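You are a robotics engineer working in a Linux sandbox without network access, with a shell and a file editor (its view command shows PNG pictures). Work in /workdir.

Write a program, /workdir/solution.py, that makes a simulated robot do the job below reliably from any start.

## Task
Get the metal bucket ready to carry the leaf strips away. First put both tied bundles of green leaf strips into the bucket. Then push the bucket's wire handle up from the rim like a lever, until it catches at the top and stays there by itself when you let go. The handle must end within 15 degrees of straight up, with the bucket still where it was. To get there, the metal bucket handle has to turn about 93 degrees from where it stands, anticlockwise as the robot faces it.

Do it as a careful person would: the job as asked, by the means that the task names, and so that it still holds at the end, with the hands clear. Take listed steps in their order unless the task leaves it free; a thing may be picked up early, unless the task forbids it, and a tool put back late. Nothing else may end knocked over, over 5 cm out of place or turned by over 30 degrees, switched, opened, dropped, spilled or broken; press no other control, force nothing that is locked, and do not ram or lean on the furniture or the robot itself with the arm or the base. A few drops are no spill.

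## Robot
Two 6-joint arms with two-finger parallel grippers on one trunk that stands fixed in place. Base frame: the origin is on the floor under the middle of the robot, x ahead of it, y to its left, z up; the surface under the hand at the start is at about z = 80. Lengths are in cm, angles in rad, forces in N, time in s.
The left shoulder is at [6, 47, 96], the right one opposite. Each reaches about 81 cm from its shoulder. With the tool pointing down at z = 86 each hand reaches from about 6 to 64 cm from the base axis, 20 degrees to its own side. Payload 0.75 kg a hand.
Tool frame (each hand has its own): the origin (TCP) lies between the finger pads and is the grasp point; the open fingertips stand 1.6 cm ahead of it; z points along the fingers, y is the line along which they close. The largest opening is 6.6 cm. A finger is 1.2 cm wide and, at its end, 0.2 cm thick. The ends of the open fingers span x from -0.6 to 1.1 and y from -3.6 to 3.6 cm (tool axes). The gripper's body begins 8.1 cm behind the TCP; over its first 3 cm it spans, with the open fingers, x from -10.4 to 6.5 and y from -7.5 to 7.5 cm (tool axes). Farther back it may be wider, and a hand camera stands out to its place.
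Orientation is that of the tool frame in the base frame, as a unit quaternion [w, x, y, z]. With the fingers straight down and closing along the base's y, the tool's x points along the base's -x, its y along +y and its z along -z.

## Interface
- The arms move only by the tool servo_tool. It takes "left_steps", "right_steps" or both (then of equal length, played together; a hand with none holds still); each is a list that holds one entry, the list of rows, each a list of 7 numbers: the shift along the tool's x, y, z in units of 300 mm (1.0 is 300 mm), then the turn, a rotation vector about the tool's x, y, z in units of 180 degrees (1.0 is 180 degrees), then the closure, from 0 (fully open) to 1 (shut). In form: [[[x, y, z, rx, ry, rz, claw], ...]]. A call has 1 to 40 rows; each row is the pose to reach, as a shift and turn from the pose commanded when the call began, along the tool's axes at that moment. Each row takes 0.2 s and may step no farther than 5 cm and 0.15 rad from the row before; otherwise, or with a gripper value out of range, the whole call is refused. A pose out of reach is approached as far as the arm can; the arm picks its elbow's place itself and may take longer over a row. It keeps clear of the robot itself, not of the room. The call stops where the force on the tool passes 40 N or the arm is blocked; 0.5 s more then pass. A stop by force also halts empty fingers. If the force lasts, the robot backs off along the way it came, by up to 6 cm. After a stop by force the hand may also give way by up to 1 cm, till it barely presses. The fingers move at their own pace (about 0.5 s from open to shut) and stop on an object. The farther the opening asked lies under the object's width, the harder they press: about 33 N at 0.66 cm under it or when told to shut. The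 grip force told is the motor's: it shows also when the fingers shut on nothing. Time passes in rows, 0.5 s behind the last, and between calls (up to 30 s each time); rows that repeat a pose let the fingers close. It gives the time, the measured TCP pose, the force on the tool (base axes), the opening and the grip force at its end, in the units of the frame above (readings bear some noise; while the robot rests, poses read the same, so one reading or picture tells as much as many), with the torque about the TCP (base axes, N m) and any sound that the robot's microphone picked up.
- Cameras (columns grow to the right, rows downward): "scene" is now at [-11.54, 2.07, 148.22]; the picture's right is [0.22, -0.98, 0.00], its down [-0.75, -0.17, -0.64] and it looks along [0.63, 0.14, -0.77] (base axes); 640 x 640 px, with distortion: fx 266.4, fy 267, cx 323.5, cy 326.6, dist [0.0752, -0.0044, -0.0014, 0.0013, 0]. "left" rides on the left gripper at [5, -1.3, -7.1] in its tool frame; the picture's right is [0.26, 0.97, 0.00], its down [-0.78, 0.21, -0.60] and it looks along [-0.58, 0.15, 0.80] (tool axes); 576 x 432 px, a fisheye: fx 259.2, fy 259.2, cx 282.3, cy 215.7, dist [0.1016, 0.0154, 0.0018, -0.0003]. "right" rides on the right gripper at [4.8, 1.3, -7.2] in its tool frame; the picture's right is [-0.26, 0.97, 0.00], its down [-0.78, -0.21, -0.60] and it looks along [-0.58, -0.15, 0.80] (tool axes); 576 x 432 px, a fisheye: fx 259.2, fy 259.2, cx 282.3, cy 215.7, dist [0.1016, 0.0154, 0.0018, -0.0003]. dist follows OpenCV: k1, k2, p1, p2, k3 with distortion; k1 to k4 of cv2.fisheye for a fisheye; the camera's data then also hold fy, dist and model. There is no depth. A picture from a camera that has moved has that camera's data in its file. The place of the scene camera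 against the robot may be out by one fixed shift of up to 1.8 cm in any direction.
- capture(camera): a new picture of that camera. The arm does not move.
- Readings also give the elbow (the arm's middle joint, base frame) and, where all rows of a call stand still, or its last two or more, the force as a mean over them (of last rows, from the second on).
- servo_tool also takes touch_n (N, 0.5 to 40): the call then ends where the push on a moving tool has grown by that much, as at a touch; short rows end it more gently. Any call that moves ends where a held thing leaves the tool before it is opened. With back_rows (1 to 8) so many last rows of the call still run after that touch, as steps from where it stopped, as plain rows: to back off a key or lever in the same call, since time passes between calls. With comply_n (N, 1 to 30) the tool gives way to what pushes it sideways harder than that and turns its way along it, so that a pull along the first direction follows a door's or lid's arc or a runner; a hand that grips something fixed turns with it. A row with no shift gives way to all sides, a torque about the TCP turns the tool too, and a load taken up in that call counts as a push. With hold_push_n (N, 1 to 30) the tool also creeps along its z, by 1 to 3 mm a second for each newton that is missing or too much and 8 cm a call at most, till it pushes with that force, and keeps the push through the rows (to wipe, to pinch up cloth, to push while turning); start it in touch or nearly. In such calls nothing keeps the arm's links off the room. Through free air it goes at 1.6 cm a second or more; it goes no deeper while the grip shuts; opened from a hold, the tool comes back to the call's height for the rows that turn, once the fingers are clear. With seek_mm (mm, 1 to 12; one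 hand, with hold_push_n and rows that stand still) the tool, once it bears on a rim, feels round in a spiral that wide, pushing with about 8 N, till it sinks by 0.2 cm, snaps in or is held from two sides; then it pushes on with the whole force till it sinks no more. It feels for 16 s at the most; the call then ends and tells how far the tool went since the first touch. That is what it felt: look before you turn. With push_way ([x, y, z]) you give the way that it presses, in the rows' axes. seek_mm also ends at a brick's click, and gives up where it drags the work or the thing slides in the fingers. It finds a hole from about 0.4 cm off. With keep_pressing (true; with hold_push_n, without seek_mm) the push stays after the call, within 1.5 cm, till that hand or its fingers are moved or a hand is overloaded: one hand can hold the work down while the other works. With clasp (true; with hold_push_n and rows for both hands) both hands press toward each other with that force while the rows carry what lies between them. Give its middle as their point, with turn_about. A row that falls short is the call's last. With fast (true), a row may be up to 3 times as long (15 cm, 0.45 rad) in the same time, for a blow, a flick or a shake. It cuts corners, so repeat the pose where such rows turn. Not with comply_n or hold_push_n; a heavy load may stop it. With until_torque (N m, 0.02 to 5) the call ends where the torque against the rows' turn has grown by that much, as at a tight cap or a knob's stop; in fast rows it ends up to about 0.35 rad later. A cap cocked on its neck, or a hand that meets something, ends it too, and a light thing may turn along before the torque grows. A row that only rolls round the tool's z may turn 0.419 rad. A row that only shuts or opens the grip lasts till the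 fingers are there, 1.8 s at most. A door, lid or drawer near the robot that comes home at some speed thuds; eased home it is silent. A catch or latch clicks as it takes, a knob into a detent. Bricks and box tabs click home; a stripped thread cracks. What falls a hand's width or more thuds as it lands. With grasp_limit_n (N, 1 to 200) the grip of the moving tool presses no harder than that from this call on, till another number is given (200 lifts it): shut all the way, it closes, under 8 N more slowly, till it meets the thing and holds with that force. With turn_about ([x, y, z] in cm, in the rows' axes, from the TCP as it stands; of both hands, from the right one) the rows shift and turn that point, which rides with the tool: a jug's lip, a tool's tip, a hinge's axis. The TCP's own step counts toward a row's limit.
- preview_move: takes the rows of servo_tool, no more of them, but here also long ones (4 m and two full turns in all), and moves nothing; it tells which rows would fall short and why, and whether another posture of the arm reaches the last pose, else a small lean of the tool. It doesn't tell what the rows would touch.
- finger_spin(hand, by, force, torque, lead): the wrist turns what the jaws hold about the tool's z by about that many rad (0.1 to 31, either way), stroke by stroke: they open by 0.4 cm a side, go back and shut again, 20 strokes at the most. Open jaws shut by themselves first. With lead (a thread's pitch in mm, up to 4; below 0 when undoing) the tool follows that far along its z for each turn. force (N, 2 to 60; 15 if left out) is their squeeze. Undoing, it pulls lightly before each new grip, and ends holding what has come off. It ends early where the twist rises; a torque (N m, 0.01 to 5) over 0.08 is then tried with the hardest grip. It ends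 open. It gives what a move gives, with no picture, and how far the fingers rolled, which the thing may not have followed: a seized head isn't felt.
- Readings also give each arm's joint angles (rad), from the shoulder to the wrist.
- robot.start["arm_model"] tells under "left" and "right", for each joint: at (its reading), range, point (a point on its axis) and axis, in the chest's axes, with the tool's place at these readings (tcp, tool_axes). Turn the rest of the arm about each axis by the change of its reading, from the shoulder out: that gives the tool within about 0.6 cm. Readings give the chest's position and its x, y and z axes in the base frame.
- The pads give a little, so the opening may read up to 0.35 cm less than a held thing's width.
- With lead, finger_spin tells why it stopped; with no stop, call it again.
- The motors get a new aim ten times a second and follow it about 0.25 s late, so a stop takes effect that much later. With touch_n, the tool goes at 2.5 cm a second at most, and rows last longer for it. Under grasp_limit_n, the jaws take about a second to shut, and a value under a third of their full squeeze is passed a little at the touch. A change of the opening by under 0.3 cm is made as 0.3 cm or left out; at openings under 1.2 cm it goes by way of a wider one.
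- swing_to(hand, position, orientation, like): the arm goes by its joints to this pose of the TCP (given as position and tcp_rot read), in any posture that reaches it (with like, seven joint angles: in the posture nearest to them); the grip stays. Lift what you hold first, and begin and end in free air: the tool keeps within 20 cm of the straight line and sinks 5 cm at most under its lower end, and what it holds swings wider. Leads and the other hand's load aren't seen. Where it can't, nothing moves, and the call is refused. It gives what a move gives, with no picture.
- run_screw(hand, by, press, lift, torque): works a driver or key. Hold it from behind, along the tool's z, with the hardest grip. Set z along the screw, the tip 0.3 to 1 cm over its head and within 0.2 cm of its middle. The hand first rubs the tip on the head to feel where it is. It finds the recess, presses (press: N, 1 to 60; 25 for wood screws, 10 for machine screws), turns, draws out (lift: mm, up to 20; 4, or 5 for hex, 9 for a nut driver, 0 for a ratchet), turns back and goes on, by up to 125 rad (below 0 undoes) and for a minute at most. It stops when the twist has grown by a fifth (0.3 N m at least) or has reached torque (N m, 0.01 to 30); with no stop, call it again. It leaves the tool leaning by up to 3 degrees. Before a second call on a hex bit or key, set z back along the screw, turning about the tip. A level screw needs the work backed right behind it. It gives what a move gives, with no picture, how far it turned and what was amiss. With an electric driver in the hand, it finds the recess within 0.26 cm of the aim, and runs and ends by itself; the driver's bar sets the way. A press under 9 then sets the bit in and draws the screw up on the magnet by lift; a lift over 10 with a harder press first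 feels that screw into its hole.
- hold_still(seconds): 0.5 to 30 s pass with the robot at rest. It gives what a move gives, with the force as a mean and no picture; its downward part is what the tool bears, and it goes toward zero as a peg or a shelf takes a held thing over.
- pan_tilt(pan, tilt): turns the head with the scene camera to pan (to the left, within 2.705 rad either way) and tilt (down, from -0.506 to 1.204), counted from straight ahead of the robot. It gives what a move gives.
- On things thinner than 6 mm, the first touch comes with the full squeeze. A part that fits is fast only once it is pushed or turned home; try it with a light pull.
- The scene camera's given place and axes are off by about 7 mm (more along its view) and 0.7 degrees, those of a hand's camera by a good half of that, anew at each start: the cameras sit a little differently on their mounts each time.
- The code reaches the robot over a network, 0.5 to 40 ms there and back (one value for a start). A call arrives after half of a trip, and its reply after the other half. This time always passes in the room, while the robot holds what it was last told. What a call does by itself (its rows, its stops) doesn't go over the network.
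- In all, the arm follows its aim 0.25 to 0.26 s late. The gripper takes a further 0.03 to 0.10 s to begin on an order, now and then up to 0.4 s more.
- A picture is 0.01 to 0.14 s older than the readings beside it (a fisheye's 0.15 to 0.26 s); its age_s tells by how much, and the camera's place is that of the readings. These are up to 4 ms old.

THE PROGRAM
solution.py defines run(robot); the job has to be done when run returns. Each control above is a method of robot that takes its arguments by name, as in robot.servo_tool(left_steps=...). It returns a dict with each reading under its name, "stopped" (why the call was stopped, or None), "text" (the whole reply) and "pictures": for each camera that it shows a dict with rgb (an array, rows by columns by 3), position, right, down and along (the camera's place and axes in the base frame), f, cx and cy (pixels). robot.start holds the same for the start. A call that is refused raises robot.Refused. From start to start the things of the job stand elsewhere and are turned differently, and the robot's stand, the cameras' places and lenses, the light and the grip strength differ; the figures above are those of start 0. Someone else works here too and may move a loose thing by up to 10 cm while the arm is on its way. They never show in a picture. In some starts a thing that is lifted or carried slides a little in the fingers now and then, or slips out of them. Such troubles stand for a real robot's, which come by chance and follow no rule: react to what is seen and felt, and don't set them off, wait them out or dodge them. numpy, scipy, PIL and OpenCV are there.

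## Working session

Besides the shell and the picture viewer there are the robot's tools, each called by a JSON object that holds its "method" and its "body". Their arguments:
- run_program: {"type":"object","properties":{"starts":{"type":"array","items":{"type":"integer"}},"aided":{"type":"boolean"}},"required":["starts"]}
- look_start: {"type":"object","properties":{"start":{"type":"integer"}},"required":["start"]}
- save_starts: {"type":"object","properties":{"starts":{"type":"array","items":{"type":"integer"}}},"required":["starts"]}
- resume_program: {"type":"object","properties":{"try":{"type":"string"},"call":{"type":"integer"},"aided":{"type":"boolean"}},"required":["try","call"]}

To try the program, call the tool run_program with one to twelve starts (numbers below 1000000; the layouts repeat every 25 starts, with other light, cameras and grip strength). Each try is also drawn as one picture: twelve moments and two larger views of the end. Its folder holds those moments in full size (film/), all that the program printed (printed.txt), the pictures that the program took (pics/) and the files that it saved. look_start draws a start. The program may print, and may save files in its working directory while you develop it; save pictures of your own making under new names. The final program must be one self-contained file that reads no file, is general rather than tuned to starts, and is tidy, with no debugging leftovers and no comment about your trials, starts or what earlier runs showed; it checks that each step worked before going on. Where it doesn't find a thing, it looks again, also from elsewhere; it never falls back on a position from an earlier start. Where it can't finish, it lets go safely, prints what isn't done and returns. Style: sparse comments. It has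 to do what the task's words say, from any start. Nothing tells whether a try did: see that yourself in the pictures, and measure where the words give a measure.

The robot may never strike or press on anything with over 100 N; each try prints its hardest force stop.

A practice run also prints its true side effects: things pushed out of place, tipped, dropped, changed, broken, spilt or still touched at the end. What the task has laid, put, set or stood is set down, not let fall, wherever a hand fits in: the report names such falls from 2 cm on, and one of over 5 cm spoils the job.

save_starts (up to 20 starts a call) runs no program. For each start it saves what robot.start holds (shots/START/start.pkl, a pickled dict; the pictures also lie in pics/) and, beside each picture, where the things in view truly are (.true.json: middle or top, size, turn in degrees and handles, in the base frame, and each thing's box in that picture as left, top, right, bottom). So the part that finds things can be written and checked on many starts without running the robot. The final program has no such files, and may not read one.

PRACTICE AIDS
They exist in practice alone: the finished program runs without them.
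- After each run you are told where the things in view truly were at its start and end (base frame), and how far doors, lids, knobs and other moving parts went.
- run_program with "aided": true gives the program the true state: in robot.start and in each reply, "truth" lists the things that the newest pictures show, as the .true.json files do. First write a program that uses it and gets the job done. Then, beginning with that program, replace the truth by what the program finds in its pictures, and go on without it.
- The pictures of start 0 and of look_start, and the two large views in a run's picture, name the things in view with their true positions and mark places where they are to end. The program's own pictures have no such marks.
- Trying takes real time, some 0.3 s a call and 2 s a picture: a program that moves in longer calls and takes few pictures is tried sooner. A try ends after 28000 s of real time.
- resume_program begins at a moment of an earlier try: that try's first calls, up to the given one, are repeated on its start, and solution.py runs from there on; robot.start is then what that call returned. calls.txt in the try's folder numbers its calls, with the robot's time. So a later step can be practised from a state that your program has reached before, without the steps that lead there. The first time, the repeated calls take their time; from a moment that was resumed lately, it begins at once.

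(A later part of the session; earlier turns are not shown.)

{"method": "run_program", "body": {"starts": [1051,1052,1053,1054,1055,1056]}}

```text
start 1051: the program ran to its end; ended at 201 s after 117 calls; force stops 0; side effects: none; picture: runs/047_start1051/film.png
truly, at the start (base frame, cm): fresh strip bundle middle [37.0, 41.7, 81.3], turned 161.0 degrees; metal bucket middle [36.0, -2.0, 93.0], turned 0.0 degrees; fresh strip bundle middle [44.1, 16.6, 81.3], turned -170.0 degrees; metal bucket handle middle [36.0, -11.3, 103.5], turned to 93.0 degrees (shut 93.0, open -93.0); leaf trimming middle [54.0, -48.5, 80.2], turned 25.0 degrees; part of a fresh leaf strip middle [52.2, -32.3, 80.4], turned to -3.8 degrees (shut 0.0, open 45.0); cabbage seedling middle [58.8, 37.8, 86.5], turned 0.0 degrees
truly, at the end (base frame, cm): fresh strip bundle middle [43.1, -4.8, 88.4], turned 133.0 degrees; metal bucket middle [36.2, -1.7, 93.0], turned 0.0 degrees; fresh strip bundle middle [37.0, -9.0, 88.3], turned 108.0 degrees; metal bucket handle middle [36.2, -1.4, 113.3], turned to -2.0 degrees (shut 93.0, open -93.0); leaf trimming middle [54.0, -48.5, 80.2], turned 25.0 degrees; part of a fresh leaf strip middle [52.2, -32.3, 80.4], turned to -3.8 degrees (shut 0.0, open 45.0)
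truly, parts that move: metal bucket handle turns from 93 (shut) to -93 (open) degrees: 93 at the start, -2 to 93 on the way, -2 at the end; part of a fresh leaf strip turns from 0 (shut) to 45 (open) degrees: -3.8 at the start, -3.8 to -3.8 on the way, -3.8 at the end; left bench drawer slides from 0 (shut) to 320 (open) mm: 0 at the start, 0 to 0 on the way, 0 at the end; part of a fresh leaf strip turns from 0 (shut) to 45 (open) degrees: 3.8 at the start, 3.8 to 3.8 on the way, 3.8 at the end; part of a fresh leaf strip turns from 0 (shut) to 45 (open) degrees: 3.7 at the start, 3.7 to 3.7 on the way, 3.7 at the end; part of a fresh leaf strip turns from 0 (shut) to 45 (open) degrees: 3.2 at the start, 3.2 to 3.2 on the way, 3.2 at the end; part of a fresh leaf strip turns from 0 (shut) to 45 (open) degrees: -0 at the start, -0 to -0 on the way, -0 at the end; part of a fresh leaf strip turns from 0 (shut) to 45 (open) degrees: 2.5 at the start, 2.5 to 2.5 on the way, 2.5 at the end
Done: both bundles are in the bucket and its handle stands upright.

start 1052: the program ran to its end; ended at 204 s after 113 calls; force stops 0; side effects: none; picture: runs/047_start1052/film.png
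truly, at the start (base frame, cm): fresh strip bundle middle [36.7, 32.1, 81.3], turned -150.0 degrees; metal bucket middle [36.0, -2.0, 93.0], turned 0.0 degrees; fresh strip bundle middle [42.1, 16.6, 81.3], turned -174.0 degrees; metal bucket handle middle [36.0, -11.3, 103.5], turned to 93.0 degrees (shut 93.0, open -93.0); leaf trimming middle [54.0, -48.5, 80.2], turned 25.0 degrees; part of a fresh leaf strip middle [52.2, -32.3, 80.4], turned to -3.8 degrees (shut 0.0, open 45.0); cabbage seedling middle [58.8, 37.8, 86.5], turned 0.0 degrees; part of a fresh leaf strip middle [52.1, -30.9, 80.2], turned to -3.8 degrees (shut 0.0, open 45.0)
truly, at the end (base frame, cm): fresh strip bundle middle [42.6, -5.1, 88.3], turned -46.0 degrees; metal bucket middle [36.1, -1.9, 93.0], turned 1.0 degrees; fresh strip bundle middle [37.2, -9.0, 88.3], turned 114.0 degrees; metal bucket handle middle [36.1, -1.6, 113.3], turned to -2.1 degrees (shut 93.0, open -93.0); leaf trimming middle [54.0, -48.5, 80.2], turned 25.0 degrees; part of a fresh leaf strip middle [52.2, -32.3, 80.4], turned to -3.8 degrees (shut 0.0, open 45.0)
truly, parts that move: metal bucket handle turns from 93 (shut) to -93 (open) degrees: 93 at the start, -2.1 to 93 on the way, -2.1 at the end; part of a fresh leaf strip turns from 0 (shut) to 45 (open) degrees: -3.8 at the start, -3.8 to -3.8 on the way, -3.8 at the end; part of a fresh leaf strip turns from 0 (shut) to 45 (open) degrees: -3.8 at the start, -3.8 to -3.8 on the way, -3.8 at the end; left bench drawer slides from 0 (shut) to 320 (open) mm: 0 at the start, 0 to 0 on the way, 0 at the end; part of a fresh leaf strip turns from 0 (shut) to 45 (open) degrees: 3.8 at the start, 3.8 to 3.8 on the way, 3.8 at the end; part of a fresh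 leaf strip turns from 0 (shut) to 45 (open) degrees: 3.7 at the start, 3.7 to 3.7 on the way, 3.7 at the end; part of a fresh leaf strip turns from 0 (shut) to 45 (open) degrees: 3.2 at the start, 3.2 to 3.2 on the way, 3.2 at the end; part of a fresh leaf strip turns from 0 (shut) to 45 (open) degrees: -0 at the start, -0 to -0 on the way, -0 at the end
Done: both bundles are in the bucket and its handle stands upright.

start 1053: the program ran to its end; ended at 178 s after 96 calls; force stops 0; side effects: none; picture: runs/047_start1053/film.png
truly, at the start (base frame, cm): fresh strip bundle middle [34.6, 33.5, 81.3], turned 105.0 degrees; metal bucket middle [36.0, -2.0, 93.0], turned 0.0 degrees; fresh strip bundle middle [46.0, 27.8, 81.3], turned -98.0 degrees; metal bucket handle middle [36.0, -11.3, 103.5], turned to 93.0 degrees (shut 93.0, open -93.0); leaf trimming middle [54.0, -48.5, 80.2], turned 25.0 degrees; part of a fresh leaf strip middle [52.2, -32.3, 80.4], turned to -3.8 degrees (shut 0.0, open 45.0); part of a fresh leaf strip middle [52.1, -30.9, 80.2], turned to -3.8 degrees (shut 0.0, open 45.0)
truly, at the end (base frame, cm): fresh strip bundle middle [42.2, -5.6, 88.3], turned -42.0 degrees; metal bucket middle [36.3, -1.9, 93.0], turned 1.0 degrees; fresh strip bundle middle [36.6, -8.5, 88.1], turned 119.0 degrees; metal bucket handle middle [36.2, -0.9, 113.2], turned to -6.1 degrees (shut 93.0, open -93.0); leaf trimming middle [54.0, -48.5, 80.2], turned 25.0 degrees; part of a fresh leaf strip middle [52.2, -32.3, 80.4], turned to -3.8 degrees (shut 0.0, open 45.0)
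truly, parts that move: metal bucket handle turns from 93 (shut) to -93 (open) degrees: 93 at the start, -6.1 to 93 on the way, -6.1 at the end; part of a fresh leaf strip turns from 0 (shut) to 45 (open) degrees: -3.8 at the start, -3.8 to -3.8 on the way, -3.8 at the end; part of a fresh leaf strip turns from 0 (shut) to 45 (open) degrees: -3.8 at the start, -3.8 to -3.8 on the way, -3.8 at the end; left bench drawer slides from 0 (shut) to 320 (open) mm: 0 at the start, 0 to 0 on the way, 0 at the end; part of a fresh leaf strip turns from 0 (shut) to 45 (open) degrees: 3.8 at the start, 3.8 to 3.8 on the way, 3.8 at the end; part of a fresh leaf strip turns from 0 (shut) to 45 (open) degrees: 3.7 at the start, 3.7 to 3.7 on the way, 3.7 at the end; part of a fresh leaf strip turns from 0 (shut) to 45 (open) degrees: -0 at the start, -0 to -0 on the way, -0 at the end; part of a fresh leaf strip turns from 0 (shut) to 45 (open) degrees: 0 at the start, 0 to 0 on the way, 0 at the end
Done: both bundles are in the bucket and its handle stands upright.

start 1054: the program ran to its end; ended at 234 s after 114 calls; force stops 0; side effects: none; picture: runs/047_start1054/film.png
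truly, at the start (base frame, cm): fresh strip bundle middle [44.3, 35.5, 81.3], turned 28.0 degrees; metal bucket middle [41.0, -7.0, 93.0], turned 0.0 degrees; fresh strip bundle middle [44.3, 19.7, 81.3], turned 170.0 degrees; metal bucket handle middle [41.0, -16.3, 103.5], turned to 93.0 degrees (shut 93.0, open -93.0)
truly, at the end (base frame, cm): fresh strip bundle middle [41.9, -2.9, 88.4], turned 98.0 degrees; metal bucket middle [41.1, -6.7, 93.0], turned 0.0 degrees; fresh strip bundle middle [47.6, -3.6, 88.3], turned -137.0 degrees; metal bucket handle middle [41.1, -7.1, 113.3], turned to 2.9 degrees (shut 93.0, open -93.0)
truly, parts that move: metal bucket handle turns from 93 (shut) to -93 (open) degrees: 93 at the start, 2.9 to 93 on the way, 2.9 at the end; part of a fresh leaf strip turns from 0 (shut) to 45 (open) degrees: -0 at the start, -0 to -0 on the way, 0 at the end; left bench drawer slides from 0 (shut) to 320 (open) mm: 0 at the start, 0 to 0 on the way, 0 at the end; part of a fresh leaf strip turns from 0 (shut) to 45 (open) degrees: -0 at the start, -0 to -0 on the way, -0 at the end; part of a fresh leaf strip turns from 0 (shut) to 45 (open) degrees: 0 at the start, 0 to 0 on the way, 0 at the end; part of a fresh leaf strip turns from 0 (shut) to 45 (open) degrees: 0 at the start, 0 to 0 on the way, 0 at the end; part of a fresh leaf strip turns from 0 (shut) to 45 (open) degrees: 0 at the start, 0 to 0 on the way, 0 at the end; part of a fresh leaf strip turns from 0 (shut) to 45 (open) degrees: -3.2 at the start, -3.2 to -3.2 on the way, -3.2 at the end
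Done: both bundles are in the bucket and its handle stands upright.

start 1055: the program ran to its end; ended at 147 s after 82 calls; force stops 0; side effects: none; picture: runs/047_start1055/film.png
truly, at the start (base frame, cm): fresh strip bundle middle [46.8, 41.4, 81.3], turned -129.0 degrees; metal bucket middle [46.0, 3.0, 93.0], turned 0.0 degrees; fresh strip bundle middle [47.3, 26.8, 81.3], turned -173.0 degrees; metal bucket handle middle [46.0, -6.3, 103.5], turned to 93.0 degrees (shut 93.0, open -93.0)
truly, at the end (base frame, cm): fresh strip bundle middle [51.6, 2.2, 88.4], turned -141.0 degrees; metal bucket middle [46.0, 3.6, 93.0], turned -1.0 degrees; fresh strip bundle middle [47.9, -2.6, 88.4], turned -141.0 degrees; metal bucket handle middle [46.0, 3.6, 113.3], turned to 0.0 degrees (shut 93.0, open -93.0)
truly, parts that move: metal bucket handle turns from 93 (shut) to -93 (open) degrees: 93 at the start, 0 to 93 on the way, 0 at the end; left bench drawer slides from 0 (shut) to 320 (open) mm: 0 at the start, 0 to 0 on the way, 0 at the end; part of a fresh leaf strip turns from 0 (shut) to 45 (open) degrees: 3.2 at the start, 3.2 to 3.2 on the way, 3.2 at the end; part of a fresh leaf strip turns from 0 (shut) to 45 (open) degrees: -0 at the start, -0 to -0 on the way, -0 at the end; part of a fresh leaf strip turns from 0 (shut) to 45 (open) degrees: -0 at the start, -0 to -0 on the way, -0 at the end; part of a fresh leaf strip turns from 0 (shut) to 45 (open) degrees: 1.9 at the start, 1.9 to 1.9 on the way, 1.9 at the end; part of a fresh leaf strip turns from 0 (shut) to 45 (open) degrees: 0 at the start, 0 to 0 on the way, 0 at the end; part of a fresh leaf strip turns from 0 (shut) to 45 (open) degrees: 0 at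 the start, 0 to 0 on the way, 0 at the end
Done: both bundles are in the bucket and its handle stands upright.

start 1056: the program ran to its end; ended at 172 s after 100 calls; force stops 0; side effects: none; picture: runs/047_start1056/film.png
truly, at the start (base frame, cm): fresh strip bundle middle [38.8, 36.6, 81.3], turned 25.0 degrees; metal bucket middle [41.0, -2.0, 93.0], turned 0.0 degrees; fresh strip bundle middle [42.6, 21.9, 81.3], turned -67.0 degrees; metal bucket handle middle [41.0, -11.3, 103.5], turned to 93.0 degrees (shut 93.0, open -93.0)
truly, at the end (base frame, cm): fresh strip bundle middle [48.0, -4.6, 88.4], turned -42.0 degrees; metal bucket middle [41.0, -1.8, 93.0], turned -1.0 degrees; fresh strip bundle middle [42.8, -9.0, 88.3], turned 110.0 degrees; metal bucket handle middle [41.0, -2.3, 113.3], turned to 3.1 degrees (shut 93.0, open -93.0)
truly, parts that move: metal bucket handle turns from 93 (shut) to -93 (open) degrees: 93 at the start, 3.1 to 93 on the way, 3.1 at the end; left bench drawer slides from 0 (shut) to 320 (open) mm: 0 at the start, 0 to 0 on the way, 0 at the end; part of a fresh leaf strip turns from 0 (shut) to 45 (open) degrees: -0 at the start, -0 to -0 on the way, -0 at the end; part of a fresh leaf strip turns from 0 (shut) to 45 (open) degrees: 0 at the start, 0 to 0 on the way, 0 at the end; part of a fresh leaf strip turns from 0 (shut) to 45 (open) degrees: 0 at the start, 0 to 0 on the way, 0 at the end; part of a fresh leaf strip turns from 0 (shut) to 45 (open) degrees: 0 at the start, 0 to 0 on the way, 0 at the end; part of a fresh leaf strip turns from 0 (shut) to 45 (open) degrees: -0 at the start, -0 to -0 on the way, -0 at the end; part of a fresh leaf strip turns from 0 (shut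) to 45 (open) degrees: -3.2 at the start, -3.2 to -3.2 on the way, -3.2 at the end
Done: both bundles are in the bucket and its handle stands upright.
```

```bash
cd /workdir && md5sum solution.py && wc -l solution.py && python3 -m py_compile solution.py && grep -nE "open\(|pickle|imwrite|truth|np\.load" solution.py; ls runs | tail -5; ls runs/047_start1056
```

```text
5f098b145e46f89543d08a0a6bf05d71  solution.py
1321 solution.py
047_start1052
047_start1053
047_start1054
047_start1055
047_start1056
calls.txt
film
film.png
pics
printed.txt
solution.py
```

View /workdir/runs/047_start1056/film.png

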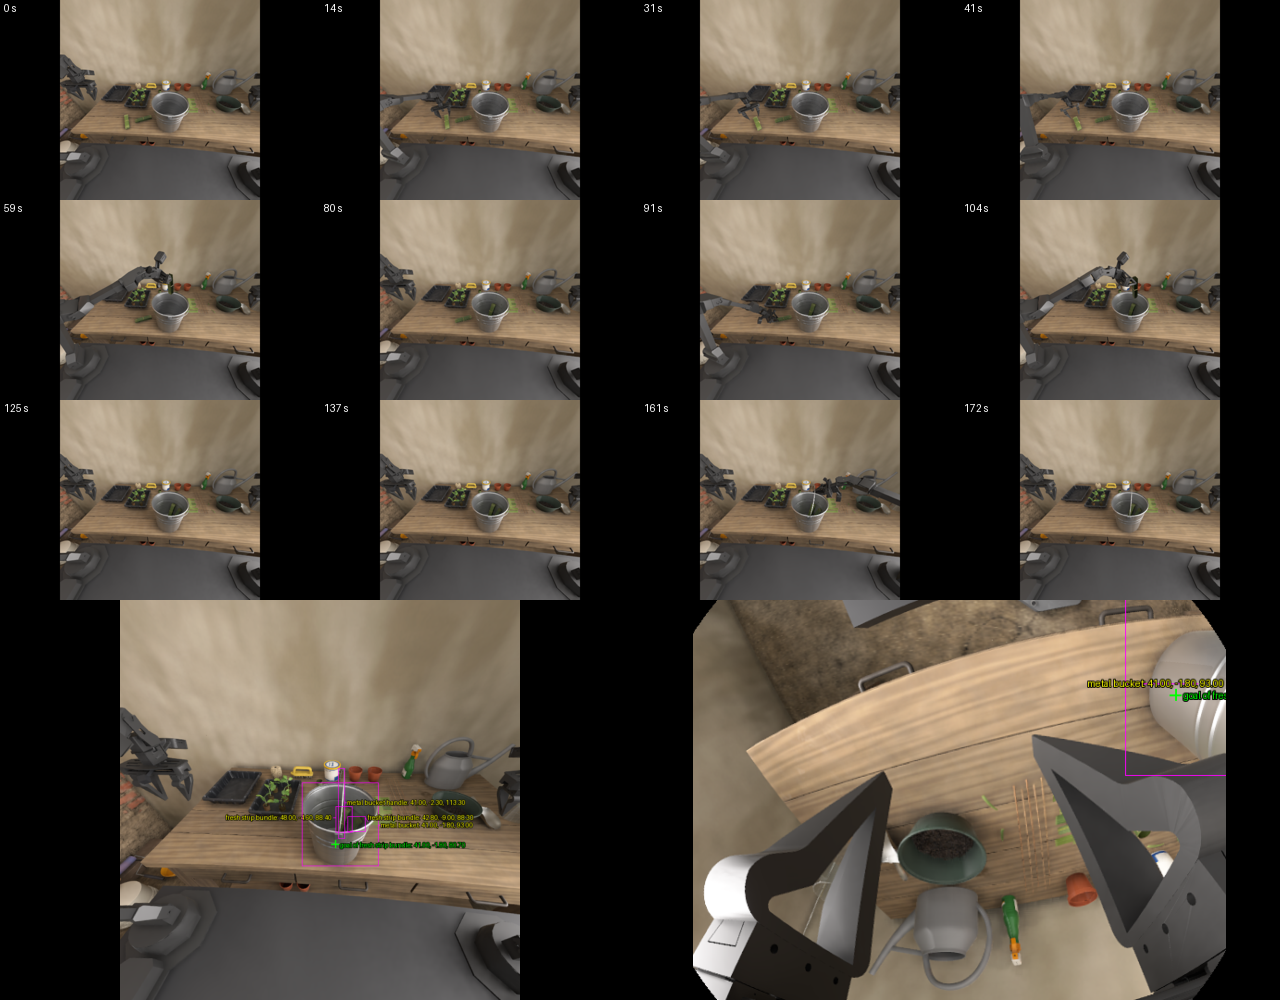

